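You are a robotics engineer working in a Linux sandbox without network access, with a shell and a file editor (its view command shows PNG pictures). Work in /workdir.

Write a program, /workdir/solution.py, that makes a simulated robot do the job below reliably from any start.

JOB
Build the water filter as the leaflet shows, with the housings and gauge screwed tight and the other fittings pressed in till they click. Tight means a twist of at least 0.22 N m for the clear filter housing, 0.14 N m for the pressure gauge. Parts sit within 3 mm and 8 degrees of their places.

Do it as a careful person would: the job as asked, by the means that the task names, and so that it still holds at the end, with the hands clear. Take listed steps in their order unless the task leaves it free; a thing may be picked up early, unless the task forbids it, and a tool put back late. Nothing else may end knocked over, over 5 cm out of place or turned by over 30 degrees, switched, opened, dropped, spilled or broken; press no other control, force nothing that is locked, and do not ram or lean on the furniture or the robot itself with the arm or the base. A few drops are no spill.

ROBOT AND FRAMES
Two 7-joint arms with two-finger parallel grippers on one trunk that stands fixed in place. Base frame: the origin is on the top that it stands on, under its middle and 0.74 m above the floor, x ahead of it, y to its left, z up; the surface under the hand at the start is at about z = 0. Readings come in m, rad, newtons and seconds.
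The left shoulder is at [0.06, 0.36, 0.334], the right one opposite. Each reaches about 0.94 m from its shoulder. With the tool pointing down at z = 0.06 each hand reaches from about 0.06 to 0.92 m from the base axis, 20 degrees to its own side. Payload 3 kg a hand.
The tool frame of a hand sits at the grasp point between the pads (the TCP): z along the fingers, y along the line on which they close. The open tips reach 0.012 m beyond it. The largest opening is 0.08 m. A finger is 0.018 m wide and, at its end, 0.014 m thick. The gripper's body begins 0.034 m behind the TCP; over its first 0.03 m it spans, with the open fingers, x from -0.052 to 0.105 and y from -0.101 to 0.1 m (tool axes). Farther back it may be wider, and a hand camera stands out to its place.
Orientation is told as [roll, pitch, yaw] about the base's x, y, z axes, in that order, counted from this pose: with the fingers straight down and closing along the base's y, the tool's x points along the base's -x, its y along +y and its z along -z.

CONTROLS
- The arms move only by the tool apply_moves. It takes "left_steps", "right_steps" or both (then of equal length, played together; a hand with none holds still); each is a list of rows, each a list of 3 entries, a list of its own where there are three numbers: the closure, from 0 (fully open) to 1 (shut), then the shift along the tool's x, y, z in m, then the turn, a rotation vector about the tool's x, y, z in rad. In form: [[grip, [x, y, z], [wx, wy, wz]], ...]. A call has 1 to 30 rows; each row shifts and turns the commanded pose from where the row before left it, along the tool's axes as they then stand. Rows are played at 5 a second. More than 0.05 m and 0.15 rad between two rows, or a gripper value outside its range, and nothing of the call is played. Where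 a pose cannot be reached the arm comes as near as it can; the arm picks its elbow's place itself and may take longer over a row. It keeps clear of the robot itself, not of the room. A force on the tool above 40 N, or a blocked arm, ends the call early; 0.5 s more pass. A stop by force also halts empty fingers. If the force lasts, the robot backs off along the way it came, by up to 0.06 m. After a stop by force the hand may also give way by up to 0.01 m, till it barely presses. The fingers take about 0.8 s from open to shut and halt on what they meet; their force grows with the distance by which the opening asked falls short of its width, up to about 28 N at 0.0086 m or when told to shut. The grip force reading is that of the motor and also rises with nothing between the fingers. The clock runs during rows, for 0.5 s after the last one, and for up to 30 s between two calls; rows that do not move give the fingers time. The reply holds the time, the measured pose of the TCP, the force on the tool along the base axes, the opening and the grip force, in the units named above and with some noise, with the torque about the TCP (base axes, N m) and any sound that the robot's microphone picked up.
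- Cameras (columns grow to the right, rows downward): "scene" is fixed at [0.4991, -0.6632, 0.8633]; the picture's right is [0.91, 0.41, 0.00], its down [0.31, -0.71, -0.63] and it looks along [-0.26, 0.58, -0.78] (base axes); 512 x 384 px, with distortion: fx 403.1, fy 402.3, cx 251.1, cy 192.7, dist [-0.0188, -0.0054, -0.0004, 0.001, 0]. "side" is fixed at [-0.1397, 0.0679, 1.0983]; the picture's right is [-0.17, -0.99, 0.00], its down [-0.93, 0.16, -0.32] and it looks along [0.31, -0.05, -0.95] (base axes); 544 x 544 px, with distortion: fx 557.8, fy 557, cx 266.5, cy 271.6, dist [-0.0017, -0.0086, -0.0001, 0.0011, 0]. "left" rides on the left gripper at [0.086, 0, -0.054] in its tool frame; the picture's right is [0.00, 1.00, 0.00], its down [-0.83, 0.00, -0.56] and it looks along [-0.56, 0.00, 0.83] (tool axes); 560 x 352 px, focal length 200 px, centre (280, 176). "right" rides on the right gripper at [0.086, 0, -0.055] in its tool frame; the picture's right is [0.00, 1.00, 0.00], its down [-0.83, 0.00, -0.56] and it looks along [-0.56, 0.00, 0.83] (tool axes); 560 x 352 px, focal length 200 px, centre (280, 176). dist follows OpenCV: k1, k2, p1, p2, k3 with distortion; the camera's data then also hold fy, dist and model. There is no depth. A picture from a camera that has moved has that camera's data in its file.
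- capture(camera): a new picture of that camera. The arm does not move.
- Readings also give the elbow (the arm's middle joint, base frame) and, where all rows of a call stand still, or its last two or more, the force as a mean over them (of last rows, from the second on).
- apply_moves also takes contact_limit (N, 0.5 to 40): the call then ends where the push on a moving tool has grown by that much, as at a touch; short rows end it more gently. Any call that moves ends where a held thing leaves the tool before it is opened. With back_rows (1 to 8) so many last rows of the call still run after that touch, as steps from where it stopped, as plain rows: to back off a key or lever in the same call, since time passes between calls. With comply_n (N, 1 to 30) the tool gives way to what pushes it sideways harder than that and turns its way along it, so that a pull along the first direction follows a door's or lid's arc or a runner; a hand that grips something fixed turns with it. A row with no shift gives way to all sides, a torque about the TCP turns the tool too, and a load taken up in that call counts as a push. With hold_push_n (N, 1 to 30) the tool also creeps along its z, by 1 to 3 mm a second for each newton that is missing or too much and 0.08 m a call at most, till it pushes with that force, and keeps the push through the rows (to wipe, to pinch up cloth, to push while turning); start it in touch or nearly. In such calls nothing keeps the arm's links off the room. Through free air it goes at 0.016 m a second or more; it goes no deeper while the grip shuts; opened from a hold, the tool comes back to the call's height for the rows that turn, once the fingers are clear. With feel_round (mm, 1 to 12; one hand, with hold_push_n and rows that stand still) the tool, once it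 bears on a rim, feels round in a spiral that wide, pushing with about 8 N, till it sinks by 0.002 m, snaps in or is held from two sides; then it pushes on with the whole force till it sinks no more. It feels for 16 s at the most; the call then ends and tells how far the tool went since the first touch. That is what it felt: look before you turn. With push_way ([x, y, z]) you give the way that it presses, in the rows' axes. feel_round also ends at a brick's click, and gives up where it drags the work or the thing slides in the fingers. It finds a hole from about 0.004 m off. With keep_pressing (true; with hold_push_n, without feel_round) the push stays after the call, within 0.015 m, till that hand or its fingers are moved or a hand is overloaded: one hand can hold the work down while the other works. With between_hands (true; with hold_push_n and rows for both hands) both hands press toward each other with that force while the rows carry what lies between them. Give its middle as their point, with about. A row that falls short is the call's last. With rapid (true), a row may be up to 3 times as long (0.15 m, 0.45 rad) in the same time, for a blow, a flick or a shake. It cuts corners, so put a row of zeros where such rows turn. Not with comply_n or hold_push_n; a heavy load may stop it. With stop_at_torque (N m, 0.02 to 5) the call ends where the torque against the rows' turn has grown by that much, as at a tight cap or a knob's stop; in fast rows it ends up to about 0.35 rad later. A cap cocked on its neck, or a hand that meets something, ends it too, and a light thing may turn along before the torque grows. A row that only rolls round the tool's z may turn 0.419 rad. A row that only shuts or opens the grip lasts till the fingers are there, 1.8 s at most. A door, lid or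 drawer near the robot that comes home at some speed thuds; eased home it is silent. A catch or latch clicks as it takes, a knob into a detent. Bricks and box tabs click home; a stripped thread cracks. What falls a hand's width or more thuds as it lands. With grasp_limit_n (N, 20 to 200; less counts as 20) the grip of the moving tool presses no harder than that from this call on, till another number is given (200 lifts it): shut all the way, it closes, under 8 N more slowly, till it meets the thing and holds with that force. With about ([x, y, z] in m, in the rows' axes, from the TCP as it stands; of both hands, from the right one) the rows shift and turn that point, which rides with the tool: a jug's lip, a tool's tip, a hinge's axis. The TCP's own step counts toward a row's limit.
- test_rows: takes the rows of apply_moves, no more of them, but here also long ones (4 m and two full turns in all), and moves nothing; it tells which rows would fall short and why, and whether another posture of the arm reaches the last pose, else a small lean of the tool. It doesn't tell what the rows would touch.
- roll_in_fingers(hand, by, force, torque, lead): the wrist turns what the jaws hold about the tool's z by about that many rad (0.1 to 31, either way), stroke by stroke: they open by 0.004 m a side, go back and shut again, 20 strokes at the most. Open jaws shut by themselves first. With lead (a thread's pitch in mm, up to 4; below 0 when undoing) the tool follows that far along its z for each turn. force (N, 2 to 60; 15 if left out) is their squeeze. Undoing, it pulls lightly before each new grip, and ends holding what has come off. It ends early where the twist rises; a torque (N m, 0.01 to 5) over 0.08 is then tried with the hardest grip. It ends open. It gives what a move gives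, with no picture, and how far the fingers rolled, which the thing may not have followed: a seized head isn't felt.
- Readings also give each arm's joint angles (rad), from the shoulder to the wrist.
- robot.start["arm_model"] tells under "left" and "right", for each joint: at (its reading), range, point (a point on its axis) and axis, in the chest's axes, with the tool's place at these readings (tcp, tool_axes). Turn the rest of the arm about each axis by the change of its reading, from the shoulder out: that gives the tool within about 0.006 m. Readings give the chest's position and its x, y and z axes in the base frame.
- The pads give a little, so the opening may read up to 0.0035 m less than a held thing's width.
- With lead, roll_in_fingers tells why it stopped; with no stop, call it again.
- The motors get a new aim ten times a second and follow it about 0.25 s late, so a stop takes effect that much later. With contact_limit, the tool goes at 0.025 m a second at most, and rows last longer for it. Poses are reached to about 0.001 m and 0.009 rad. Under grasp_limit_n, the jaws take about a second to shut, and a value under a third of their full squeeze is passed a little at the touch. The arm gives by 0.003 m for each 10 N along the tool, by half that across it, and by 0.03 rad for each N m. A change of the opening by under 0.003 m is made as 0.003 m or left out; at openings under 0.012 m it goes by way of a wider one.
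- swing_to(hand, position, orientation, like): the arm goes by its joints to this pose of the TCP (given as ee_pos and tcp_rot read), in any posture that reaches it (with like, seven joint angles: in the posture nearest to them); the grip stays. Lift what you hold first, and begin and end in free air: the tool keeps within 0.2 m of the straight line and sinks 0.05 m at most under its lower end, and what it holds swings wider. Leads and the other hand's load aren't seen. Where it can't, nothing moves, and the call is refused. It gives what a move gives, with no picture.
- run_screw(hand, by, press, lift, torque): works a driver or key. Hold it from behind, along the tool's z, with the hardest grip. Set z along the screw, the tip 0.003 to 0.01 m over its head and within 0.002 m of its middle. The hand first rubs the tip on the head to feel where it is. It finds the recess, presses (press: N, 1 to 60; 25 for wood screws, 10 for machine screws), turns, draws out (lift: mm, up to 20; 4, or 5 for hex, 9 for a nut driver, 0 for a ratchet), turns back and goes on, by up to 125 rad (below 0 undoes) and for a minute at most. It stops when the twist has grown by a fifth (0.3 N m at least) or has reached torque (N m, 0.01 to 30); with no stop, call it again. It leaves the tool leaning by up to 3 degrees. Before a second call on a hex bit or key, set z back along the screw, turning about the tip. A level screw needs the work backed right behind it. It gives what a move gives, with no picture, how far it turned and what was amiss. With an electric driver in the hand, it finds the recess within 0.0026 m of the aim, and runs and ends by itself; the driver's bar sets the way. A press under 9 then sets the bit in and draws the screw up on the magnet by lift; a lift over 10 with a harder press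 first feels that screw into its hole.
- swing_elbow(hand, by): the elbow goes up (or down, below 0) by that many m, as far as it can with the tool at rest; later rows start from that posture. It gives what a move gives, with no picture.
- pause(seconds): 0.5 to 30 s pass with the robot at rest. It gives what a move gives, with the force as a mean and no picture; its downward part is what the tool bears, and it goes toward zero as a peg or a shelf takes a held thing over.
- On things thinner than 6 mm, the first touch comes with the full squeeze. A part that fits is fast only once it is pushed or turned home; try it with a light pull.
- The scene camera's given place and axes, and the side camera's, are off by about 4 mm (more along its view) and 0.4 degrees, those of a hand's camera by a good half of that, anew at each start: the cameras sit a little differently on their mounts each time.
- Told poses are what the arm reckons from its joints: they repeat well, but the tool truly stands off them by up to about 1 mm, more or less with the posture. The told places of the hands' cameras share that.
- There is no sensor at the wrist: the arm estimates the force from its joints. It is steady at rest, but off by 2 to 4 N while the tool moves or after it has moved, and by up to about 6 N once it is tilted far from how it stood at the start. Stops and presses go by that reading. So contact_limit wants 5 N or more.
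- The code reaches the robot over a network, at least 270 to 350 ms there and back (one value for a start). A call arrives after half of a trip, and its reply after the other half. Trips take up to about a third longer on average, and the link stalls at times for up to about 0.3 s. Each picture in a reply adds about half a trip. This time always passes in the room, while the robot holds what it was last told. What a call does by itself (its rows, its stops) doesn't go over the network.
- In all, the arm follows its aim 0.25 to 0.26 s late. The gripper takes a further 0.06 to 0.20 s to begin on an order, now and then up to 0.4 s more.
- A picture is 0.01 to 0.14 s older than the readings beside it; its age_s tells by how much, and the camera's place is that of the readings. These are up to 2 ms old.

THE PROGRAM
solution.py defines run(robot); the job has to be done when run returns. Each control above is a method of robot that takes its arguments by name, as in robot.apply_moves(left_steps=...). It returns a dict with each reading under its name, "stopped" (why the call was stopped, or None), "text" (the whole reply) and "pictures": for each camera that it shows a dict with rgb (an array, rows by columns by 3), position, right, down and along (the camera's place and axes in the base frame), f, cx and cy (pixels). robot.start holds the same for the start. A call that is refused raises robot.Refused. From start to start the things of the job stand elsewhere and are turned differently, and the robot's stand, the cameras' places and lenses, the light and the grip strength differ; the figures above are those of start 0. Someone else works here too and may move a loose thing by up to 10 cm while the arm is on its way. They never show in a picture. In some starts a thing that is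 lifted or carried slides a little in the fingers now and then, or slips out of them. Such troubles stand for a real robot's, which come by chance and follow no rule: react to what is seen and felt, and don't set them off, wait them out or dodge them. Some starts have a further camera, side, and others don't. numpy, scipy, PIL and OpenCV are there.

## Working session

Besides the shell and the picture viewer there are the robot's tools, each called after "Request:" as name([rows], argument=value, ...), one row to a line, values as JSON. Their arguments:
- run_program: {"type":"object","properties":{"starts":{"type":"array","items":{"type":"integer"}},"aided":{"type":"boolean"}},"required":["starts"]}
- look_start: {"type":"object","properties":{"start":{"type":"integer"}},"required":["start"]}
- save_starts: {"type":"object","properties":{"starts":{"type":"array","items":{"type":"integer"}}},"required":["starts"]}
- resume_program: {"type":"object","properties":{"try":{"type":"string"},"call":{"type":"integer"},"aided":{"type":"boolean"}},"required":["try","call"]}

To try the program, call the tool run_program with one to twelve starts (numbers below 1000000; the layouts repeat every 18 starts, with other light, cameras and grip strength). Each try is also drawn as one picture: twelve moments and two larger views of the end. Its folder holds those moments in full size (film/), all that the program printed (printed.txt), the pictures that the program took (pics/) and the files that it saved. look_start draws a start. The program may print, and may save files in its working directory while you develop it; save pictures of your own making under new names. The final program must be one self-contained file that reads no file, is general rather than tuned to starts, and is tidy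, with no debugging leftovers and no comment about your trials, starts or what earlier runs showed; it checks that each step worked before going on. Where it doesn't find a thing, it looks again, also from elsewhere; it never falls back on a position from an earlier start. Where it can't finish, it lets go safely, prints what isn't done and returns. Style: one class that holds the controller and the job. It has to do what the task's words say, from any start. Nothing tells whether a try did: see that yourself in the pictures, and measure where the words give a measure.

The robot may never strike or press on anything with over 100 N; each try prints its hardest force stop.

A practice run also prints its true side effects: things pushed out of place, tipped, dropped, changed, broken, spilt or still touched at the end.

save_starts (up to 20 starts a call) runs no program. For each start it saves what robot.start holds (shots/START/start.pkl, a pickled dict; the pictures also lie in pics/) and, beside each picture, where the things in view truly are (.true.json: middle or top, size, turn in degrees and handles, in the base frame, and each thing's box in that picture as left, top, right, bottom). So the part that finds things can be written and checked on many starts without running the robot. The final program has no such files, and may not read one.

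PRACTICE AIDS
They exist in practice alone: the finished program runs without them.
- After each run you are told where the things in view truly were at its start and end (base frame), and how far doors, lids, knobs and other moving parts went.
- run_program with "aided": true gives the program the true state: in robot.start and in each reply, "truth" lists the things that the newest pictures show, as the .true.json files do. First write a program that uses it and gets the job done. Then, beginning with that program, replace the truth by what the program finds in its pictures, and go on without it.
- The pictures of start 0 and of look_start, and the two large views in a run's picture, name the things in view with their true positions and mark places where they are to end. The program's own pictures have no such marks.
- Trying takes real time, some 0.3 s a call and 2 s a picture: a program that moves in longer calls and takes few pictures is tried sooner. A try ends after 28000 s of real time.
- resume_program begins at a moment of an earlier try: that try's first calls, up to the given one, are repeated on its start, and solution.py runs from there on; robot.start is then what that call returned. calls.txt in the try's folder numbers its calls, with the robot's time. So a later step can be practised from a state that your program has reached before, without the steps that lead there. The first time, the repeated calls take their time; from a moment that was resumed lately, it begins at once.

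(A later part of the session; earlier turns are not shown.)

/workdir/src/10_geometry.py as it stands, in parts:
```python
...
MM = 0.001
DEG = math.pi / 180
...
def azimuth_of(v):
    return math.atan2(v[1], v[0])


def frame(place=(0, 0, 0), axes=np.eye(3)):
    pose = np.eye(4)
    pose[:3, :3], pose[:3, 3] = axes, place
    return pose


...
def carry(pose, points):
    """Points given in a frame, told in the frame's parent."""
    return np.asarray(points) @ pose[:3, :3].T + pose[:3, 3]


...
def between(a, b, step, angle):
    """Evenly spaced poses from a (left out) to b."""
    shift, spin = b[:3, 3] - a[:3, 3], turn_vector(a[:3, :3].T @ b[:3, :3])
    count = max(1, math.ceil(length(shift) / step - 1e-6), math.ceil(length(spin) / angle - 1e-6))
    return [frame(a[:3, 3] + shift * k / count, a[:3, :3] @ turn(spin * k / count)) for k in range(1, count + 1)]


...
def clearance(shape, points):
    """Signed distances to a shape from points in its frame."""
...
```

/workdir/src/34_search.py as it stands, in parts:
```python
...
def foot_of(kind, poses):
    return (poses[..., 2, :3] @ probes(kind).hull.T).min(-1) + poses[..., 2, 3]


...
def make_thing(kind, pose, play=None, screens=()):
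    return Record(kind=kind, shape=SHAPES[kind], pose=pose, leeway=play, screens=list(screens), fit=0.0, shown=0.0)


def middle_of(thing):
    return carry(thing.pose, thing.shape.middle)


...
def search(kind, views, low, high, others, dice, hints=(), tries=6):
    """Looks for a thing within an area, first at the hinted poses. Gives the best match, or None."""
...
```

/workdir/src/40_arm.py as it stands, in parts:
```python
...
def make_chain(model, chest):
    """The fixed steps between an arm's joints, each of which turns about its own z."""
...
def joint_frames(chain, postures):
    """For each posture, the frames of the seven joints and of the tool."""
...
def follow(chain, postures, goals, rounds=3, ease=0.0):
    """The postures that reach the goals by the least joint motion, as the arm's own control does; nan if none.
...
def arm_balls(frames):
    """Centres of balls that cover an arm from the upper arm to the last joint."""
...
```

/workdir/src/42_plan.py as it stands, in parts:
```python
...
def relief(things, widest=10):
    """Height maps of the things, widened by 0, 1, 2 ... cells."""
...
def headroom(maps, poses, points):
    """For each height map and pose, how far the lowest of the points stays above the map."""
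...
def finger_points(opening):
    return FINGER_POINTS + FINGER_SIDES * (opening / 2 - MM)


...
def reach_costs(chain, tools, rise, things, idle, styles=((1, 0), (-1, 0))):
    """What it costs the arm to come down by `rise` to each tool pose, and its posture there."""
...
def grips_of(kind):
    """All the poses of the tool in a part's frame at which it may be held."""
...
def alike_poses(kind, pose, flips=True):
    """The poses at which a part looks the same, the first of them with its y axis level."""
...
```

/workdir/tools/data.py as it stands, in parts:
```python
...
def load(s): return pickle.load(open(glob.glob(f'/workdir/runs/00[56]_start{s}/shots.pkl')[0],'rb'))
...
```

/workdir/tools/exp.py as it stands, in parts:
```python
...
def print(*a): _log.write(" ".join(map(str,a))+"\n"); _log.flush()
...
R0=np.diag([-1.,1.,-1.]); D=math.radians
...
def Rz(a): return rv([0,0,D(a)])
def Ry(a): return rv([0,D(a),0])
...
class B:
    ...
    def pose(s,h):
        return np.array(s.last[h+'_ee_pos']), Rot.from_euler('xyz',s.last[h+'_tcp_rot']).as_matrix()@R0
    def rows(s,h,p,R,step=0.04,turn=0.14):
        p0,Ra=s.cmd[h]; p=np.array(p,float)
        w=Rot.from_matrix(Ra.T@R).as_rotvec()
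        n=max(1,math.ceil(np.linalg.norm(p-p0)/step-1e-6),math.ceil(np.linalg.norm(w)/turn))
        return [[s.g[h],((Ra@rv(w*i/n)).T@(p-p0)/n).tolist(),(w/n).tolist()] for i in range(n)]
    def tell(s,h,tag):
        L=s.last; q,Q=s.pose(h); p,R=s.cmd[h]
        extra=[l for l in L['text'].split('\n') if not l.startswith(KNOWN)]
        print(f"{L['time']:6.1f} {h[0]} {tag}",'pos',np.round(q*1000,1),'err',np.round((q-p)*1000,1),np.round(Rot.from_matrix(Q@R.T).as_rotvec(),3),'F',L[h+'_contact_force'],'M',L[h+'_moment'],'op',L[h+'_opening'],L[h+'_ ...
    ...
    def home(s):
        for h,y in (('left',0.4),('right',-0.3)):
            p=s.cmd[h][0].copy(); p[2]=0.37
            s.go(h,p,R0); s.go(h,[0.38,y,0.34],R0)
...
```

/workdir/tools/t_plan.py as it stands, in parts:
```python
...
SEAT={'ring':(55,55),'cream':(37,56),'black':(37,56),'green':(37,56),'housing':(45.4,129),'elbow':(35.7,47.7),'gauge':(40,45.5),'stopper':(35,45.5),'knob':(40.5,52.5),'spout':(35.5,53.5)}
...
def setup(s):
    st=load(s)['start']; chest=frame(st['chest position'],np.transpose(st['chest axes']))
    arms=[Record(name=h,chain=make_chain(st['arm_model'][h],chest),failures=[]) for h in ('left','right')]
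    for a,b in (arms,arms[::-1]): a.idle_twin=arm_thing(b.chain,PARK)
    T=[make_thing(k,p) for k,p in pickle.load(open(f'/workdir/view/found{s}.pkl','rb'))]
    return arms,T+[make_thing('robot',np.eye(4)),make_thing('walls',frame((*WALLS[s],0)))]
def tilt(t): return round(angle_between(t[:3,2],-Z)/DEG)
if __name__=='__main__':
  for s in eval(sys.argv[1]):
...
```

```bash
cd /workdir/tools && cat > why.py <<'EOF'
from t_plan import *
def why(s,kind,pose=None,T=None,arms=None,n=4,which=None):
    if T is None: arms,T=setup(s)
    order=list(SEAT)
    T=[t for t in T if t.kind not in order[:order.index(kind)]]
    for part in [t for t in T if t.kind==kind and (which is None or which(t))]:
        O=[t for t in T if t is not part]; maps=relief(O+[make_thing('berth',np.eye(4))]); own=relief([part],2); rows=[]
        print(s,kind,'at',middle_of(part)*1000,'up',part.pose[2,:3],'foot',round(foot_of(kind,part.pose)*1000,1))
        for n_,g in enumerate(grips_of(kind)):
            tools=alike_poses(kind,part.pose)@g.pose; tools=tools[(tools[:,2,2]<.1)&(abs(tools[:,2,1])<.5)]
            if not len(tools): continue
            f=finger_points(g.width+2*MM*g.gaps[-1])
            R=np.array([headroom([maps[4]],tools,HAND_POINTS)[0]-.0042,headroom([own[2]],tools,HAND_POINTS)[0]-.003,headroom([maps[1]],tools,finger_points(g.width))[0],headroom([maps[1]],tools,f)[0],headroom([own[1]],tools,f)[0]]).T*1000
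            C=np.array([reach_costs(a.chain,tools,.07,O,a.idle_twin)[0] for a in arms]).T
            rows+=[(r.min(),n_,tilt(t),round(azimuth_of(-t[:3,2])/DEG),round(t[2,1],2),r.round(1),c.round(1)) for r,t,c in zip(R,tools,C)]
        rows.sort(key=lambda r:-r[0])
        for r in rows[:1]+[r for r in rows if np.isfinite(r[-1]).any()][:n]: print('    ',*r[1:])
if __name__=='__main__':
    for s in eval(sys.argv[1]): why(s,sys.argv[2],n=int(sys.argv[3]),which=eval(sys.argv[4]) if len(sys.argv)>4 else None)
EOF
OMP_NUM_THREADS=1 python why.py "range(18)" elbow 1
```

```text
0 elbow at [283.69 367.56  16.69] up [-0.07 -1.   -0.04] foot 7.8
     92 13 169 -0.07 [ 8.6 27.7  0.3 -0.   8. ] [inf inf]
     101 47 -32 0.07 [ 3.  12.2  0.  -0.3  7.7] [0.1 0.3]
1 elbow at [382.13 533.6   14.74] up [-0.04 -1.    0.01] foot 6.0
     90 14 -70 -0.04 [21.9 29.6 -0.3 -0.4  7.6] [inf inf]
     99 14 -70 0.04 [21.9 30.  -0.3 -0.4  7.6] [0.3 inf]
2 elbow at [373.64 379.62  16.54] up [-0.11 -0.99 -0.  ] foot 7.4
     94 45 134 -0.11 [ 5.5 11.3 -1.6 -2.1  6.9] [1.7 inf]
     94 45 134 -0.11 [ 5.5 11.3 -1.6 -2.1  6.9] [1.7 inf]
3 elbow at [361.55 487.37  15.89] up [-0.08 -1.    0.02] foot 7.4
     93 32 48 -0.08 [29.5 20.4  0.2  0.3  7.5] [0.1 inf]
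     93 32 48 -0.08 [29.5 20.4  0.2  0.3  7.5] [0.1 inf]
4 elbow at [333.28 450.03  15.64] up [-0.16 -0.99 -0.01] foot 5.6
     92 17 35 -0.16 [30.7 27.7  4.6  4.   4. ] [ 1. inf]
     92 17 35 -0.16 [30.7 27.7  4.6  4.   4. ] [ 1. inf]
5 elbow at [353.85 219.03  15.65] up [-0.09 -1.   -0.04] foot 6.5
     100 33 -39 0.09 [18.5 28.4  2.8  3.1  6. ] [0.1 0.2]
     100 33 -39 0.09 [18.5 28.4  2.8  3.1  6. ] [0.1 0.2]
6 elbow at [375.33 458.11  16.23] up [-0.09 -1.   -0.01] foot 7.4
     92 15 -168 -0.09 [31.1 27.7 -0.4 -0.8  7.2] [inf inf]
     101 46 -12 0.09 [12.9 14.1 -0.5 -0.8  7.2] [0.1 inf]
7 elbow at [357.68 121.89  15.15] up [-0.06 -1.    0.02] foot 6.4
     99 14 -109 0.06 [ 4.6 29.9 -0.  -0.3  7.7] [0.2 inf]
     99 14 -109 0.06 [ 4.6 29.9 -0.  -0.3  7.7] [0.2 inf]
8 elbow at [390.37 187.21  11.92] up [ 0.04 -0.93  0.35] foot 0.4
     89 10 139 0.04 [42.  30.9  5.6  5.8 11.2] [inf inf]
     100 10 139 -0.04 [24.7 31.3  5.6  5.8 11.2] [inf 0.1]
9 elbow at [324.83 366.86  15.89] up [-0.1 -1.  -0. ] foot 6.9
     92 16 13 -0.1 [36.  27.7 -1.  -1.   6.6] [inf inf]
     93 30 3 -0.1 [22.7 20.4 -1.  -1.   6.6] [0.3 inf]
10 elbow at [394.06 153.4   17.68] up [-0.18 -0.98  0.04] foot 7.9
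     94 48 -100 -0.18 [ 3.7 13.1 -0.9 -1.6  6.4] [0.2 1.2]
     94 48 -100 -0.18 [ 3.7 13.1 -0.9 -1.6  6.4] [0.2 1.2]
11 elbow at [353.32 171.28  16.68] up [-0.03 -1.   -0.09] foot 7.4
     62 35 35 0.03 [15.3 24.5 -1.  -1.2  6.8] [0.2 0.1]
     62 35 35 0.03 [15.3 24.5 -1.  -1.2  6.8] [0.2 0.1]
12 elbow at [379.11 343.39  16.93] up [-0.08 -1.   -0.01] foot 8.1
     94 44 -24 -0.08 [ 6.9 12.8  0.2 -0.7  7.9] [0.1 inf]
     94 44 -24 -0.08 [ 6.9 12.8  0.2 -0.7  7.9] [0.1 inf]
13 elbow at [390.82 526.06  15.98] up [-0.12 -0.99 -0.01] foot 6.6
     92 16 31 -0.12 [35.2 27.6 -1.2 -1.1  5.7] [0.1 inf]
     92 16 31 -0.12 [35.2 27.6 -1.2 -1.1  5.7] [0.1 inf]
14 elbow at [496.68 289.33  12.59] up [ 0.11 -0.98 -0.14] foot 1.7
     93 23 129 0.11 [26.2 20.4  0.3  0.2  0.9] [0.6 inf]
     93 23 129 0.11 [26.2 20.4  0.3  0.2  0.9] [0.6 inf]
15 elbow at [379.31 331.03  16.36] up [-0.07 -1.   -0.02] foot 7.6
     92 14 151 -0.07 [33.3 27.7  0.1 -0.1  7.9] [inf 0.2]
     92 14 151 -0.07 [33.3 27.7  0.1 -0.1  7.9] [inf 0.2]
16 elbow at [356.61 518.66  16.1 ] up [-0.08 -1.   -0.04] foot 7.0
     92 13 -124 -0.08 [31.9 27.6 -0.7 -1.   7. ] [0.9 inf]
     92 13 -124 -0.08 [31.9 27.6 -0.7 -1.   7. ] [0.9 inf]
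17 elbow at [346.85 516.88  12.29] up [-0.41 -0.91 -0.03] foot -1.0
     89 39 154 -0.41 [-7.  -5.8 -5.9 -7.5 -9.6] [1.4 inf]
     89 39 154 -0.41 [-7.  -5.8 -5.9 -7.5 -9.6] [1.4 inf]
```

```bash
cd /workdir/tools && export OMP_NUM_THREADS=1; python -c "
import pickle;print({k:(round(float(a),2),round(float(b),2)) for k,(a,b) in pickle.load(open('/workdir/view/walls.pkl','rb')).items()})"; python why.py "[3,5,6,8,17]" housing 3 "lambda t:t.pose[2,2]<.9"; python why.py "[0]" ring 2;  python why.py "[0]" gauge 3; python why.py "[10]" knob 3
```

```text
{0: (0.63, 0.68), 1: (0.73, 0.83), 2: (0.73, 0.73), 3: (0.73, 0.78), 4: (0.69, 0.73), 5: (0.73, 0.73), 6: (0.69, 0.78), 7: (0.74, 0.63), 8: (0.73, 0.73), 9: (0.69, 0.68), 10: (0.69, 0.63), 11: (0.73, 0.68), 12: (0.73, 0.68), 13: (0.74, 0.82), 14: (0.73, 0.68), 15: (0.69, 0.68), 16: (0.74, 0.83), 17: (0.74, 0.78)}
3 housing at [544.81 511.34  29.11] up [-0.47 -0.88 -0.02] foot 1.0
     1 16 26 -0.0 [50.5 16.7 13.9 13.9 13.9] [0.2 inf]
     1 16 26 -0.0 [50.5 16.7 13.9 13.9 13.9] [0.2 inf]
     11 16 26 0.0 [38.6 17.8 13.9 13.9 13.9] [0.3 inf]
     15 31 26 -0.0 [34.1  8.7 13.5 13.5 13.5] [1.1 inf]
3 housing at [386.16  97.31  31.57] up [ 0.33 -0.94  0.02] foot 3.5
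     0 1 105 -0.0 [11.1  3.7 17.2  7.2 20.2] [0.1 inf]
     0 1 105 -0.0 [11.1  3.7 17.2  7.2 20.2] [0.1 inf]
     12 1 105 -0.0 [11.1  3.7 17.2  7.2 20.2] [inf 0.1]
     1 14 -75 -0.0 [ 0.3 16.8 14.7  5.7 18.6] [0.1 0.3]
5 housing at [565.44 281.63  27.97] up [-0.24  0.97 -0.02] foot 0.1
     26 15 86 -0.26 [ -9.3   3.    5.5   4.5 -30.9] [0.1 inf]
     26 15 86 -0.26 [ -9.3   3.    5.5   4.5 -30.9] [0.1 inf]
     38 15 86 0.26 [ -9.3   3.    5.5   4.5 -30.9] [1.1 inf]
     26 1 -1 0.0 [-31.4   3.7  15.8  15.8  15.8] [0.1 inf]
5 housing at [526.19 114.1   28.37] up [ 0.13 -0.99 -0.01] foot 0.6
     0 30 -178 0.5 [-32.2   2.7   2.6  -1.7 -32.3] [0.6 0.4]
     0 30 -178 0.5 [-32.2   2.7   2.6  -1.7 -32.3] [0.6 0.4]
     12 30 -178 -0.5 [-32.2   2.7   2.6  -1.7 -32.3] [0.6 0.4]
     1 34 -150 0.5 [-36.9  -1.7   0.4  -2.8 -32.4] [0.4 1. ]
6 housing at [415.64 152.94  27.4 ] up [-0.84  0.54 -0.01] foot -0.1
     13 0 -46 -0.0 [-4.6  3.7  5.6  2.4 15.1] [0.1 0.3]
     13 0 -46 -0.0 [-4.6  3.7  5.6  2.4 15.1] [0.1 0.3]
     25 0 -46 0.0 [-4.6  3.7  5.6  2.4 15.1] [0.5 0.1]
     26 0 -46 -0.0 [  1.2   3.7 -18.6 -18.7  15.3] [0.1 0.4]
6 housing at [512.02 519.04  27.15] up [ 0.32 -0.95 -0.01] foot -0.5
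     1 16 21 0.0 [49.7 16.8 12.6 12.6 12.6] [0.6 inf]
     1 16 21 0.0 [49.7 16.8 12.6 12.6 12.6] [0.6 inf]
     24 16 21 -0.0 [38.6  4.6 12.8 12.8 12.8] [0.3 inf]
     14 16 21 0.0 [50.   4.2 12.8 12.8 12.8] [0.2 inf]
8 housing at [491.9  133.06  28.21] up [ 0.1  -0.99 -0.05] foot -0.9
     13 15 -157 0.26 [-26.7   3.1   4.3   3.3 -30.2] [0.2 inf]
     13 15 -157 0.26 [-26.7   3.1   4.3   3.3 -30.2] [0.2 inf]
     25 15 -157 -0.26 [-26.7   3.2   4.3   3.3 -30.2] [0.5 0.1]
     26 15 -157 0.26 [-18.2   3.    5.5   4.4 -31. ] [0.3 inf]
8 housing at [448.63 514.71  29.53] up [-0.09 -1.   -0.03] foot 1.4
     1 16 87 -0.0 [50.5 16.7 14.1 14.1 14.1] [0.1 inf]
     1 16 87 -0.0 [50.5 16.7 14.1 14.1 14.1] [0.1 inf]
     11 16 87 0.0 [38.3 17.8 14.1 14.1 14.1] [0.1 inf]
     15 31 87 -0.0 [34.1  8.7 13.8 13.8 13.8] [0.6 inf]
17 housing at [403.05 181.24  28.07] up [ 0.72 -0.7  -0.03] foot -0.1
     14 17 -83 0.0 [15.9  4.2 13.2 13.2 13.2] [0.1 0.8]
     14 17 -83 0.0 [15.9  4.2 13.2 13.2 13.2] [0.1 0.8]
     0 2 -83 0.0 [21.9  3.6 14.4 14.4 14.4] [0.1 inf]
     12 2 -83 -0.0 [11.3  3.6 14.4 14.4 14.4] [inf 0.1]
17 housing at [543.7  408.29  27.51] up [ 0.08 -1.   -0.03] foot -1.0
     26 15 88 -0.26 [-32.5   3.    4.9   3.9 -30.8] [0.1 inf]
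     26 15 88 -0.26 [-32.5   3.    4.9   3.9 -30.8] [0.1 inf]
     13 30 92 -0.5 [-45.2   1.5  -4.7  -6.6 -45.6] [0.2 inf]
     26 30 92 -0.5 [ -8.    2.3  -3.9  -5.9 -45.7] [0.2 inf]
0 ring at [177.66 360.96  18.03] up [-0.01 -0.01  1.  ] foot 16.6
     20 45 29 0.02 [-363.6   21.5    1.5    1.5    8.1] [inf inf]
     21 46 -1 -0.01 [ -41.7  -18.2 -402.8 -402.7    8.1] [inf 1.3]
     7 46 -1 -0.01 [ -44.9  -21.4 -406.  -405.9    4.9] [inf 1.6]
0 ring at [182.28 277.3   17.64] up [0.   0.01 1.  ] foot 16.4
     22 30 -44 0.01 [ 4.9 14.1  1.5  1.5  5.6] [inf 0.5]
     22 30 -44 0.01 [ 4.9 14.1  1.5  1.5  5.6] [inf 0.5]
     8 30 -44 0.01 [ 1.7 10.9 -1.7 -1.7  2.4] [inf 0.5]
0 ring at [187.04 193.48  17.63] up [ 0.04 -0.01  1.  ] foot 15.6
     20 45 -88 -0.04 [20.9 22.1  8.8  8.7 11. ] [0.4 2.1]
     20 45 -88 -0.04 [20.9 22.1  8.8  8.7 11. ] [0.4 2.1]
     20 46 -73 -0.04 [20.2 21.4  8.8  6.8  8.1] [0.2 1.1]
0 gauge at [ 213.68 -355.21   20.61] up [ 0.19 -0.75  0.63] foot 6.8
     24 36 -62 -0.2 [-6.5  2.7  3.   2.2 10.2] [inf inf]
     21 80 -63 0.2 [-152.   -72.3    7.4    6.6    8.2] [inf 1.5]
     25 80 -63 -0.2 [-152.   -15.5    7.4    6.6    8.2] [inf 1.4]
     22 64 -63 0.39 [-368.9  -45.3   -0.8   -2.3  -21.3] [inf 1.6]
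10 knob at [ 188.83 -299.03   15.26] up [ 0.4  -0.14  0.91] foot 0.0
     32 36 10 0.11 [-14.2  -5.    8.1   7.7   7.7] [inf inf]
     17 36 10 0.11 [-17.6  -8.4   4.3   3.8   4.3] [1.6 inf]
     18 32 60 0.3 [ -7.8   9.2   1.1  -0.1 -18.1] [0.4 inf]
     32 40 30 0.21 [-19.4 -10.2   5.7   4.9   4.9] [ 1. inf]
```

```bash
cd /workdir && cat > /tmp/e.py <<'EOF'

def run(robot):
    b=B(robot); st=robot.start; chest=frame(st['chest position'],np.transpose(st['chest axes']))
    ch={h:make_chain(st['arm_model'][h],chest) for h in ('left','right')}
    b.home(); out=[]; S=int(os.getcwd().split('start')[-1])//18
    def swing(h,q):
        T=joint_frames(ch[h],q)[0,7]
        try:
            b.last=robot.swing_to(hand=h,position=T[:3,3].tolist(),orientation=Rot.from_matrix(T[:3,:3]@R0).as_euler('xyz').tolist(),like=list(map(float,q)))
        except robot.Refused as e:
            print('REFUSED',q,np.round(T[:3,3],3),e); return
        b.cmd[h]=(T[:3,3],T[:3,:3]); b.tell(h,'swing')
    def probe(h,p,R,d,tag):
        p0,Ra=b.cmd[h]
        rows=[[0.8,(Ra.T@(np.array(p)-p0)).tolist(),Rot.from_matrix(Ra.T@R).as_rotvec().tolist()]]+[[0.8,(R.T@np.array(d)).tolist(),[0,0,0]]]*14
        t=robot.test_rows(**{h+'_steps':rows})['text']; out.append((h,p,R,d,tag,t,b.last[h+'_joint angles'])); print(h,tag,t[:330].replace('\n',' | '))
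        pickle.dump(out,open('probe.pkl','wb'))
    PARK=np.array([-0.25,-0.6,0,2.35,0,1.25,0])
    swing('left',PARK); swing('right',PARK)
    if S==0:
        for yaw,q7 in ((0,0),(180,-3.1)):
            swing('left',np.array([0.1,-.1,0,2.45,0,.9,q7]))
            for az in (0,-30,30,-60):
                for t in (20,35,50):
                    probe('left',[.30,.36,.03],Rz(az)@Ry(t)@Rz(yaw)@R0,[-.015,0,0],(az,t,yaw))
        for yaw,q7 in ((90,1.5),(-90,-1.5)):
            swing('left',np.array([0.1,-.1,0,2.45,0,.9,0]))
            for t in (20,35): probe('left',[.30,.36,.03],Ry(t)@Rz(yaw)@R0,[-.015,0,0],(0,t,yaw))
    if S==1:
        for yaw,q7 in ((0,0.6),(180,-2.5)):
            swing('right',np.array([0.9,-.1,0,2.3,0,.9,q7]))
            for az in (0,-30,-60,-90):
                for t in (0,20,35,50)[az!=0:]:
                    probe('right',[.30,.34,.03],Rz(az)@Ry(t)@Rz(yaw)@R0,[-.015,0,0],(az,t,yaw))
    if S==2:
        for yaw,q7 in ((0,0.6),(180,-2.5),(90,-1)):
            swing('right',np.array([0.9,-.1,0,2.3,0,.9,q7]))
            for z in (.07,.16,.26):
                for y in (0,.08):
                    probe('right',[.26,y,z],Rz(yaw)@R0,[-.015,0,0],(y,z,yaw))
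EOF
cat src/10_geometry.py src/40_arm.py tools/exp.py /tmp/e.py > solution.py
```

```text
(no output)
```

Request:
run_program(starts=[0,18,36], aided=true)

```text
start 0: the program ran to its end; ended at 33 s after 38 calls; force stops 0; side effects: none; picture: runs/012_start0/film.png
truly, at the start (base frame, m): filter base middle [0.212, -0.034, 0.029], turned -5.0 degrees; orange sealing ring middle [0.178, 0.362, 0.017], turned -87.0 degrees; cream sediment filter middle [0.305, -0.43, 0.054], turned 100.0 degrees; orange sealing ring middle [0.182, 0.278, 0.017], turned -87.0 degrees; black carbon filter middle [0.386, -0.33, 0.054], turned -176.0 degrees; orange sealing ring middle [0.187, 0.194, 0.017], turned -87.0 degrees; green mineral filter middle [0.257, -0.269, 0.054], turned 101.0 degrees; clear filter housing middle [0.342, 0.373, 0.064], turned -87.0 degrees; clear filter housing middle [0.347, 0.288, 0.064], turned -87.0 degrees; clear filter housing middle [0.322, 0.189, 0.064], turned -165.0 degrees; white inlet elbow middle [0.284, 0.368, 0.016], turned 63.0 degrees; pressure gauge middle [0.214, -0.356, 0.022], turned -127.0 degrees; red flush stopper middle [0.233, 0.298, 0.021], turned 48.0 degrees; blue flow knob middle [0.204, -0.182, 0.015], turned 157.0 degrees; steel filter spout middle [0.368, -0.409, 0.089], turned -90.0 degrees; water filter leaflet middle [0.522, -0.062, 0.133], turned -90.0 degrees
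truly, at the end (base frame, m): filter base middle [0.212, -0.034, 0.029], turned -5.0 degrees; cream sediment filter middle [0.305, -0.43, 0.054], turned 100.0 degrees; orange sealing ring middle [0.182, 0.278, 0.017], turned -87.0 degrees; black carbon filter middle [0.386, -0.33, 0.054], turned -176.0 degrees; orange sealing ring middle [0.187, 0.194, 0.017], turned -87.0 degrees; green mineral filter middle [0.257, -0.269, 0.054], turned 101.0 degrees; clear filter housing middle [0.342, 0.373, 0.064], turned -87.0 degrees; clear filter housing middle [0.347, 0.288, 0.064], turned -87.0 degrees; clear filter housing middle [0.322, 0.189, 0.064], turned -165.0 degrees; white inlet elbow middle [0.284, 0.368, 0.016], turned 63.0 degrees; pressure gauge middle [0.214, -0.356, 0.022], turned -127.0 degrees; red flush stopper middle [0.233, 0.298, 0.021], turned 48.0 degrees; blue flow knob middle [0.204, -0.182, 0.015], turned 157.0 degrees; steel filter spout middle [0.368, -0.409, 0.089], turned -90.0 degrees; grey parts board middle [0.267, 0.283, 0.011], turned -87.0 degrees; water filter leaflet middle [0.522, -0.062, 0.133], turned -90.0 degrees

start 18: the program ran to its end; ended at 31 s after 34 calls; force stops 0; side effects: none; picture: runs/012_start18/film.png
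truly, at the start (base frame, m): filter base middle [0.212, -0.034, 0.029], turned -5.0 degrees; orange sealing ring middle [0.178, 0.362, 0.017], turned -87.0 degrees; cream sediment filter middle [0.305, -0.43, 0.054], turned 100.0 degrees; orange sealing ring middle [0.182, 0.278, 0.017], turned -87.0 degrees; black carbon filter middle [0.386, -0.33, 0.054], turned -176.0 degrees; orange sealing ring middle [0.187, 0.194, 0.017], turned -87.0 degrees; green mineral filter middle [0.257, -0.269, 0.054], turned 101.0 degrees; clear filter housing middle [0.342, 0.373, 0.064], turned -87.0 degrees; clear filter housing middle [0.347, 0.288, 0.064], turned -87.0 degrees; clear filter housing middle [0.322, 0.189, 0.064], turned -165.0 degrees; white inlet elbow middle [0.284, 0.368, 0.016], turned 63.0 degrees; pressure gauge middle [0.214, -0.356, 0.022], turned -127.0 degrees; red flush stopper middle [0.233, 0.298, 0.021], turned 48.0 degrees; blue flow knob middle [0.204, -0.182, 0.015], turned 157.0 degrees; steel filter spout middle [0.368, -0.409, 0.089], turned -90.0 degrees; water filter leaflet middle [0.522, -0.062, 0.133], turned -90.0 degrees
truly, at the end (base frame, m): filter base middle [0.212, -0.034, 0.029], turned -5.0 degrees; orange sealing ring middle [0.178, 0.362, 0.017], turned -87.0 degrees; cream sediment filter middle [0.305, -0.43, 0.054], turned 100.0 degrees; orange sealing ring middle [0.182, 0.278, 0.017], turned -87.0 degrees; black carbon filter middle [0.386, -0.33, 0.054], turned -176.0 degrees; orange sealing ring middle [0.187, 0.194, 0.017], turned -87.0 degrees; green mineral filter middle [0.257, -0.269, 0.054], turned 101.0 degrees; clear filter housing middle [0.342, 0.373, 0.064], turned -87.0 degrees; clear filter housing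 middle [0.347, 0.288, 0.064], turned -87.0 degrees; clear filter housing middle [0.322, 0.189, 0.064], turned -165.0 degrees; white inlet elbow middle [0.284, 0.368, 0.016], turned 63.0 degrees; pressure gauge middle [0.214, -0.356, 0.022], turned -127.0 degrees; red flush stopper middle [0.233, 0.298, 0.021], turned 48.0 degrees; blue flow knob middle [0.204, -0.182, 0.015], turned 157.0 degrees; steel filter spout middle [0.368, -0.409, 0.089], turned -90.0 degrees; water filter leaflet middle [0.522, -0.062, 0.133], turned -90.0 degrees

start 36: the program ran to its end; ended at 27 s after 27 calls; force stops 0; side effects: none; picture: runs/012_start36/film.png
truly, at the start (base frame, m): filter base middle [0.212, -0.034, 0.029], turned -5.0 degrees; orange sealing ring middle [0.178, 0.362, 0.017], turned -87.0 degrees; cream sediment filter middle [0.305, -0.43, 0.054], turned 100.0 degrees; orange sealing ring middle [0.182, 0.278, 0.017], turned -87.0 degrees; black carbon filter middle [0.386, -0.33, 0.054], turned -176.0 degrees; orange sealing ring middle [0.187, 0.194, 0.017], turned -87.0 degrees; green mineral filter middle [0.257, -0.269, 0.054], turned 101.0 degrees; clear filter housing middle [0.342, 0.373, 0.064], turned -87.0 degrees; clear filter housing middle [0.347, 0.288, 0.064], turned -87.0 degrees; clear filter housing middle [0.322, 0.189, 0.064], turned -165.0 degrees; white inlet elbow middle [0.284, 0.368, 0.016], turned 63.0 degrees; pressure gauge middle [0.214, -0.356, 0.022], turned -127.0 degrees; red flush stopper middle [0.233, 0.298, 0.021], turned 48.0 degrees; blue flow knob middle [0.204, -0.182, 0.015], turned 157.0 degrees; steel filter spout middle [0.368, -0.409, 0.089], turned -90.0 degrees; water filter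 leaflet middle [0.522, -0.062, 0.133], turned -90.0 degrees
truly, at the end (base frame, m): filter base middle [0.212, -0.034, 0.029], turned -5.0 degrees; orange sealing ring middle [0.178, 0.362, 0.017], turned -87.0 degrees; cream sediment filter middle [0.305, -0.43, 0.054], turned 100.0 degrees; orange sealing ring middle [0.182, 0.278, 0.017], turned -87.0 degrees; black carbon filter middle [0.386, -0.33, 0.054], turned -176.0 degrees; orange sealing ring middle [0.187, 0.194, 0.017], turned -87.0 degrees; green mineral filter middle [0.257, -0.269, 0.054], turned 101.0 degrees; clear filter housing middle [0.342, 0.373, 0.064], turned -87.0 degrees; clear filter housing middle [0.347, 0.288, 0.064], turned -87.0 degrees; clear filter housing middle [0.322, 0.189, 0.064], turned -165.0 degrees; white inlet elbow middle [0.284, 0.368, 0.016], turned 63.0 degrees; pressure gauge middle [0.214, -0.356, 0.022], turned -127.0 degrees; red flush stopper middle [0.233, 0.298, 0.021], turned 48.0 degrees; blue flow knob middle [0.204, -0.182, 0.015], turned 157.0 degrees; steel filter spout middle [0.368, -0.409, 0.089], turned -90.0 degrees; water filter leaflet middle [0.522, -0.062, 0.133], turned -90.0 degrees
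```

```bash
cd /workdir && grep -h -e REFUSED -e swing runs/012*/log.txt | cut -c1-100; grep -h "^left" runs/012_start0/log.txt | head -2
```

```text
   7.6 l swing pos [446.3 458.7 461.5] err [ 0.4 -0.1 -0.1] [-0.001  0.003  0.003] F [-0.3, 1.4, 1.9
   9.6 r swing pos [ 446.6 -458.1  461.1] err [ 0.3  0.3 -0.6] [0.    0.001 0.002] F [0.8, 1.6, -0.1
  11.4 l swing pos [503.8 315.5 229. ] err [-0.5 -0.2 -0.7] [0.004 0.003 0.   ] F [-0.1, 1.3, 0.0] M
  20.9 l swing pos [504.1 315.5 229.5] err [-0.1 -0.1 -0.2] [ 0.002 -0.001 -0.   ] F [0.2, 2.0, 0.2]
  30.4 l swing pos [504.2 315.6 229.4] err [-0.1 -0.1 -0.3] [-0.002  0.001 -0.003] F [-0.4, 0.9, -0.
  32.2 l swing pos [504.2 315.6 229.4] err [-0.1 -0.1 -0.3] [-0.002  0.001 -0.003] F [-0.2, 0.9, -0.
   9.8 l swing pos [445.6 458.3 462.4] err [-0.2 -0.5  0.8] [0.001 0.001 0.003] F [-1.2, 0.0, -0.5] 
  12.4 r swing pos [ 446.5 -458.5  461.9] err [ 0.4 -0.   0.3] [-0.001  0.003  0.001] F [0.2, 0.3, -
  15.4 r swing pos [374.1  36.9 294.3] err [-0.4  0.4  0.1] [-0.003  0.002 -0.003] F [0.9, -2.5, -0.
  26.0 r swing pos [374.2  36.1 294. ] err [-0.2 -0.4 -0.2] [-0.001 -0.004 -0.001] F [-1.0, -0.5, -1
   8.0 l swing pos [445.9 458.8 461.7] err [-0.1  0.1 -0. ] [0.002 0.    0.001] F [0.3, -1.4, -1.2] 
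  10.0 r swing pos [ 446.  -458.9  461.1] err [-0.3 -0.4 -0.5] [0.002 0.001 0.002] F [0.8, 1.4, 2.6]
  12.9 r swing pos [374.6  37.1 293.7] err [-0.1  0.6 -0.5] [-0.001  0.001 -0.   ] F [0.9, -0.6, 1.2
  19.8 r swing pos [374.7  36.4 294.1] err [ 0.1 -0.1 -0.1] [-0.    -0.002 -0.002] F [0.0, -1.1, 1.3
  24.6 r swing pos [374.9  36.4 293.8] err [ 0.3 -0.1 -0.4] [-0.003 -0.004 -0.001] F [-1.3, 1.4, 1.7
left (0, 20, 0) left hand would fall short: row 6, 7, 8, 9, 10, 11, 12, 13, 14, 15 (row 6: the arm would meet the robot's body; short by 0.016 m and 0.0 rad; no clear posture reaches the last pose from here)
left (0, 35, 0) left hand would fall short: row 8, 9, 10, 11, 12, 13, 14, 15 (row 8: joint 4 at its end (1 is at the shoulder); short by 0.018 m and 0.0 rad; no clear posture reaches the last pose from here)
```

```bash
cd /workdir/tools && cat > t_probe.py <<'EOF'
from t_plan import *
import re
arms,T=setup(0)
for s in (0,18,36):
    for h,p,R,d,tag,t,q in pickle.load(open(f'/workdir/runs/012_start{s}/probe.pkl','rb')):
        m=re.search(r'short: row (\d+).*?\(row \d+: (.*?);',t)
        if not m: print(h,tag,'all ok'); continue
        k=int(m[1]); a=arms[h=='right']; P=frame(np.array(p)+np.array(d)*max(k-2,0),R); qq=np.array(q)[None]
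        a.chain.low-=1; a.chain.high+=1
        for g in between(joint_frames(a.chain,qq)[0,7],frame(p,R),.03,.1)+between(frame(p,R),P,.03,.1): qq=follow(a.chain,qq,g)
        a.chain.low+=1; a.chain.high-=1
        H=carry(P,HAND_POINTS); F=carry(P,finger_points(.016)); B=arm_balls(joint_frames(a.chain,qq))[0]
        if s<36:
            r=lambda H:np.hypot(H[:,0]-.06,H[:,1]-.36)
            print(h[0],tag,'x%.0f'%(P[0,3]*1e3),'ROW1'*(k==1),m[2][-12:],'hand %.0f@%.0f fing %.0f'%(r(H).min()*1e3,H[r(H).argmin(),2]*1e3,r(F).min()*1e3),(r(B)[3:]*1e3).round(),qq[0,3:6])
        else:
            r=lambda H:clearance(SHAPES['robot'],H)
            print(tag,'x%.0f'%(P[0,3]*1e3),'ROW1'*(k==1),m[2][-12:],'hand %.0f@%.0f fing %.0f'%(r(H).min()*1e3,H[r(H).argmin(),2]*1e3,r(F).min()*1e3),(r(B)[2:]*1e3).round())
EOF
OMP_NUM_THREADS=1 python t_probe.py
```

```text
l (0, 20, 0) x240  robot's body hand 91@113 fing 168 [176. 168. 181. 183. 251.] [3.12 0.01 0.29]
l (0, 35, 0) x210  he shoulder) hand 86@134 fing 136 [200. 197. 208. 209. 269.] [3.03 0.01 0.59]
l (0, 50, 0) x195  robot's body hand 100@147 fing 120 [240. 237. 246. 248. 294.] [2.89 0.01 0.85]
l (-30, 20, 0) x240  he shoulder) hand 102@118 fing 159 [179. 173. 222. 143. 244.] [ 3.11 -0.63  0.3 ]
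l (-30, 35, 0) x210  robot's body hand 91@137 fing 128 [197. 193. 231. 175. 260.] [ 3.04 -0.43  0.58]
l (-30, 50, 0) x195  robot's body hand 99@147 fing 113 [235. 230. 262. 217. 284.] [ 2.91 -0.34  0.84]
l (30, 20, 0) x240  robot's body hand 102@118 fing 159 [180. 173. 142. 223. 244.] [3.1  0.65 0.31]
l (30, 35, 0) x210  robot's body hand 91@137 fing 128 [198. 193. 175. 232. 260.] [3.04 0.45 0.59]
l (30, 50, 0) x195  robot's body hand 99@147 fing 113 [236. 231. 217. 263. 284.] [2.91 0.37 0.85]
l (-60, 20, 0) x255  he shoulder) hand 113@72 fing 164 [193. 191. 256. 131. 238.] [ 3.05 -1.13  0.33]
l (-60, 35, 0) x225  he shoulder) hand 97@69 fing 138 [199. 195. 253. 148. 247.] [ 3.04 -0.89  0.6 ]
l (-60, 50, 0) x225  robot's body hand 106@67 fing 139 [240. 236. 287. 198. 280.] [ 2.9  -0.72  0.87]
l (0, 20, 180) x255  he shoulder) hand 161@88 fing 183 [187. 183. 192. 201. 266.] [3.08 0.08 0.32]
l (0, 35, 180) x195  he shoulder) hand 117@95 fing 121 [189. 182. 191. 198. 254.] [3.07 0.06 0.56]
l (0, 50, 180) x165  robot's body hand 105@97 fing 91 [219. 207. 215. 223. 264.] [2.98 0.08 0.79]
l (-30, 20, 180) x270  robot's body hand 174@93 fing 189 [198. 197. 238. 176. 274.] [ 3.04 -0.47  0.33]
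l (-30, 35, 180) x210  robot's body hand 128@95 fing 128 [197. 192. 228. 177. 260.] [ 3.05 -0.39  0.57]
l (-30, 50, 180) x195  robot's body hand 129@97 fing 113 [235. 229. 258. 219. 284.] [ 2.92 -0.28  0.83]
l (30, 20, 180) x240  he shoulder) hand 134@165 fing 159 [181. 175. 141. 226. 244.] [3.1  0.69 0.32]
l (30, 35, 180) x195  he shoulder) hand 113@95 fing 113 [188. 180. 159. 222. 245.] [3.08 0.51 0.57]
l (30, 50, 180) x195  robot's body hand 129@97 fing 113 [237. 232. 215. 267. 284.] [2.91 0.42 0.86]
l (-60, 20, 180) x270  he shoulder) hand 127@72 fing 179 [201. 201. 264. 145. 253.] [ 3.03 -1.04  0.33]
l (-60, 35, 180) x225  he shoulder) hand 97@69 fing 138 [198. 194. 252. 148. 247.] [ 3.04 -0.86  0.58]
l (-60, 50, 180) x225  robot's body hand 106@67 fing 139 [239. 235. 284. 198. 280.] [ 2.9  -0.68  0.85]
l (0, 20, 90) x240  robot's body hand 96@97 fing 154 [176. 168. 183. 181. 251.] [ 3.12 -0.01  0.29]
l (0, 35, 90) x225  robot's body hand 101@116 fing 140 [212. 212. 223. 223. 284.] [2.99 0.   0.61]
l (0, 20, -90) x240  robot's body hand 96@97 fing 154 [176. 168. 180. 184. 251.] [3.12 0.04 0.29]
l (0, 35, -90) x225  robot's body hand 101@116 fing 140 [212. 212. 222. 224. 284.] [2.99 0.02 0.61]
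r (0, 0, 0) x270  robot's body hand 98@110 fing 199 [263. 217. 151. 285. 211.] [ 1.36 -0.11  0.81]
r (0, 20, 0) x240  robot's body hand 92@113 fing 167 [279. 236. 169. 302. 252.] [1.26 0.19 0.98]
r (0, 35, 0) x210  robot's body hand 86@134 fing 136 [290. 249. 190. 308. 269.] [1.17 0.37 1.14]
r (0, 50, 0) x300 ROW1 is stretched hand 205@147 fing 225 [nan nan nan nan nan] [nan nan nan]
r (-30, 20, 0) x240  robot's body hand 98@118 fing 162 [283. 232. 166. 298. 248.] [1.47 0.32 0.7 ]
r (-30, 35, 0) x210  robot's body hand 89@134 fing 131 [295. 237. 181. 293. 265.] [1.52 0.61 0.69]
r (-30, 50, 0) x195  robot's body hand 100@147 fing 116 [315. 256. 217. 299. 290.] [1.51 0.87 0.78]
r (-60, 20, 0) x225  he other arm hand 99@72 fing 138 [268. 210. 145. 276. 216.] [1.64 0.41 0.42]
r (-60, 35, 0) x210  robot's body hand 98@69 fing 126 [279. 207. 152. 262. 243.] [1.7  0.85 0.25]
r (-60, 50, 0) x210  robot's body hand 108@67 fing 126 [302. 221. 205. 248. 278.] [1.66 1.35 0.28]
r (-90, 20, 0) x300 ROW1 he other arm hand 139@72 fing 206 [280. 241. 173. 309. 257.] [1.59 0.42 0.33]
r (-90, 35, 0) x270  robot's body hand 111@73 fing 177 [271. 202. 148. 258. 252.] [ 1.67  0.94 -0.04]
r (-90, 50, 0) x255  robot's body hand 100@64 fing 163 [279. 213. 266. 171. 264.] [1.48 2.47 0.11]
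r (0, 0, 180) x225  robot's body hand 97@155 fing 154 [239. 181. 121. 247. 166.] [ 1.43 -0.05  0.77]
r (0, 20, 180) x210  he other arm hand 116@88 fing 137 [259. 209. 142. 275. 222.] [1.32 0.26 0.95]
r (0, 35, 180) x180  robot's body hand 102@95 fing 106 [268. 220. 161. 281. 240.] [1.25 0.45 1.09]
r (0, 50, 180) x300 ROW1 is stretched hand 240@97 fing 225 [nan nan nan nan nan] [nan nan nan]
r (-30, 20, 180) x210  he other arm hand 115@93 fing 133 [264. 207. 142. 273. 218.] [1.52 0.39 0.67]
r (-30, 35, 180) x180  robot's body hand 101@95 fing 102 [275. 212. 155. 269. 237.] [1.57 0.7  0.66]
r (-30, 50, 180) x180  robot's body hand 118@97 fing 102 [301. 242. 204. 286. 276.] [1.53 0.95 0.78]
r (-60, 20, 180) x225  he other arm hand 99@72 fing 138 [263. 207. 141. 272. 216.] [1.63 0.48 0.43]
r (-60, 35, 180) x210  robot's body hand 98@69 fing 126 [274. 204. 150. 259. 243.] [1.69 0.93 0.28]
r (-60, 50, 180) x210  robot's body hand 108@67 fing 126 [296. 220. 206. 247. 278.] [1.66 1.43 0.33]
r (-90, 20, 180) x270  robot's body hand 109@72 fing 176 [264. 218. 151. 286. 229.] [1.64 0.49 0.3 ]
r (-90, 35, 180) x270  robot's body hand 111@73 fing 177 [266. 198. 147. 252. 252.] [ 1.66  1.02 -0.02]
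r (-90, 50, 180) x255  robot's body hand 100@64 fing 163 [273. 209. 259. 172. 264.] [1.5  2.44 0.13]
(0, 0.07, 0) x125  robot's body hand -1@118 fing 52 [200. 173. 146.  88. 210. 129.]
(0.08, 0.07, 0) x65  robot's body hand 2@104 fing 13 [144. 109.  79.  13. 147. 100.]
(0, 0.16, 0) x110  robot's body hand -5@208 fing 60 [214. 162. 130.  69. 197. 126.]
(0.08, 0.16, 0) x95  robot's body hand 45@213 fing 59 [185. 135. 104.  34. 173. 133.]
(0, 0.26, 0) x80  robot's body hand -19@324 fing 73 [237. 184. 117.  59. 182. 108.]
right (0.08, 0.26, 0) all ok
(0, 0.07, 180) x80  robot's body hand 2@104 fing 7 [176. 148. 117.  75. 175.  85.]
right (0.08, 0.07, 180) all ok
right (0, 0.16, 180) all ok
(0.08, 0.16, 180) x95  robot's body hand 67@208 fing 59 [185. 135. 104.  35. 173. 133.]
right (0, 0.26, 180) all ok
right (0.08, 0.26, 180) all ok
(0, 0.07, 90) x125  robot's body hand 2@104 fing 28 [200. 174. 146.  88. 210. 129.]
right (0.08, 0.07, 90) all ok
(0, 0.16, 90) x95  robot's body hand -12@194 fing 47 [213. 160. 121.  63. 186. 111.]
(0.08, 0.16, 90) x95  robot's body hand 41@198 fing 62 [185. 135. 104.  34. 173. 133.]
(0, 0.26, 90) x80  robot's body hand -15@294 fing 50 [237. 184. 117.  59. 182. 108.]
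right (0.08, 0.26, 90) all ok
```

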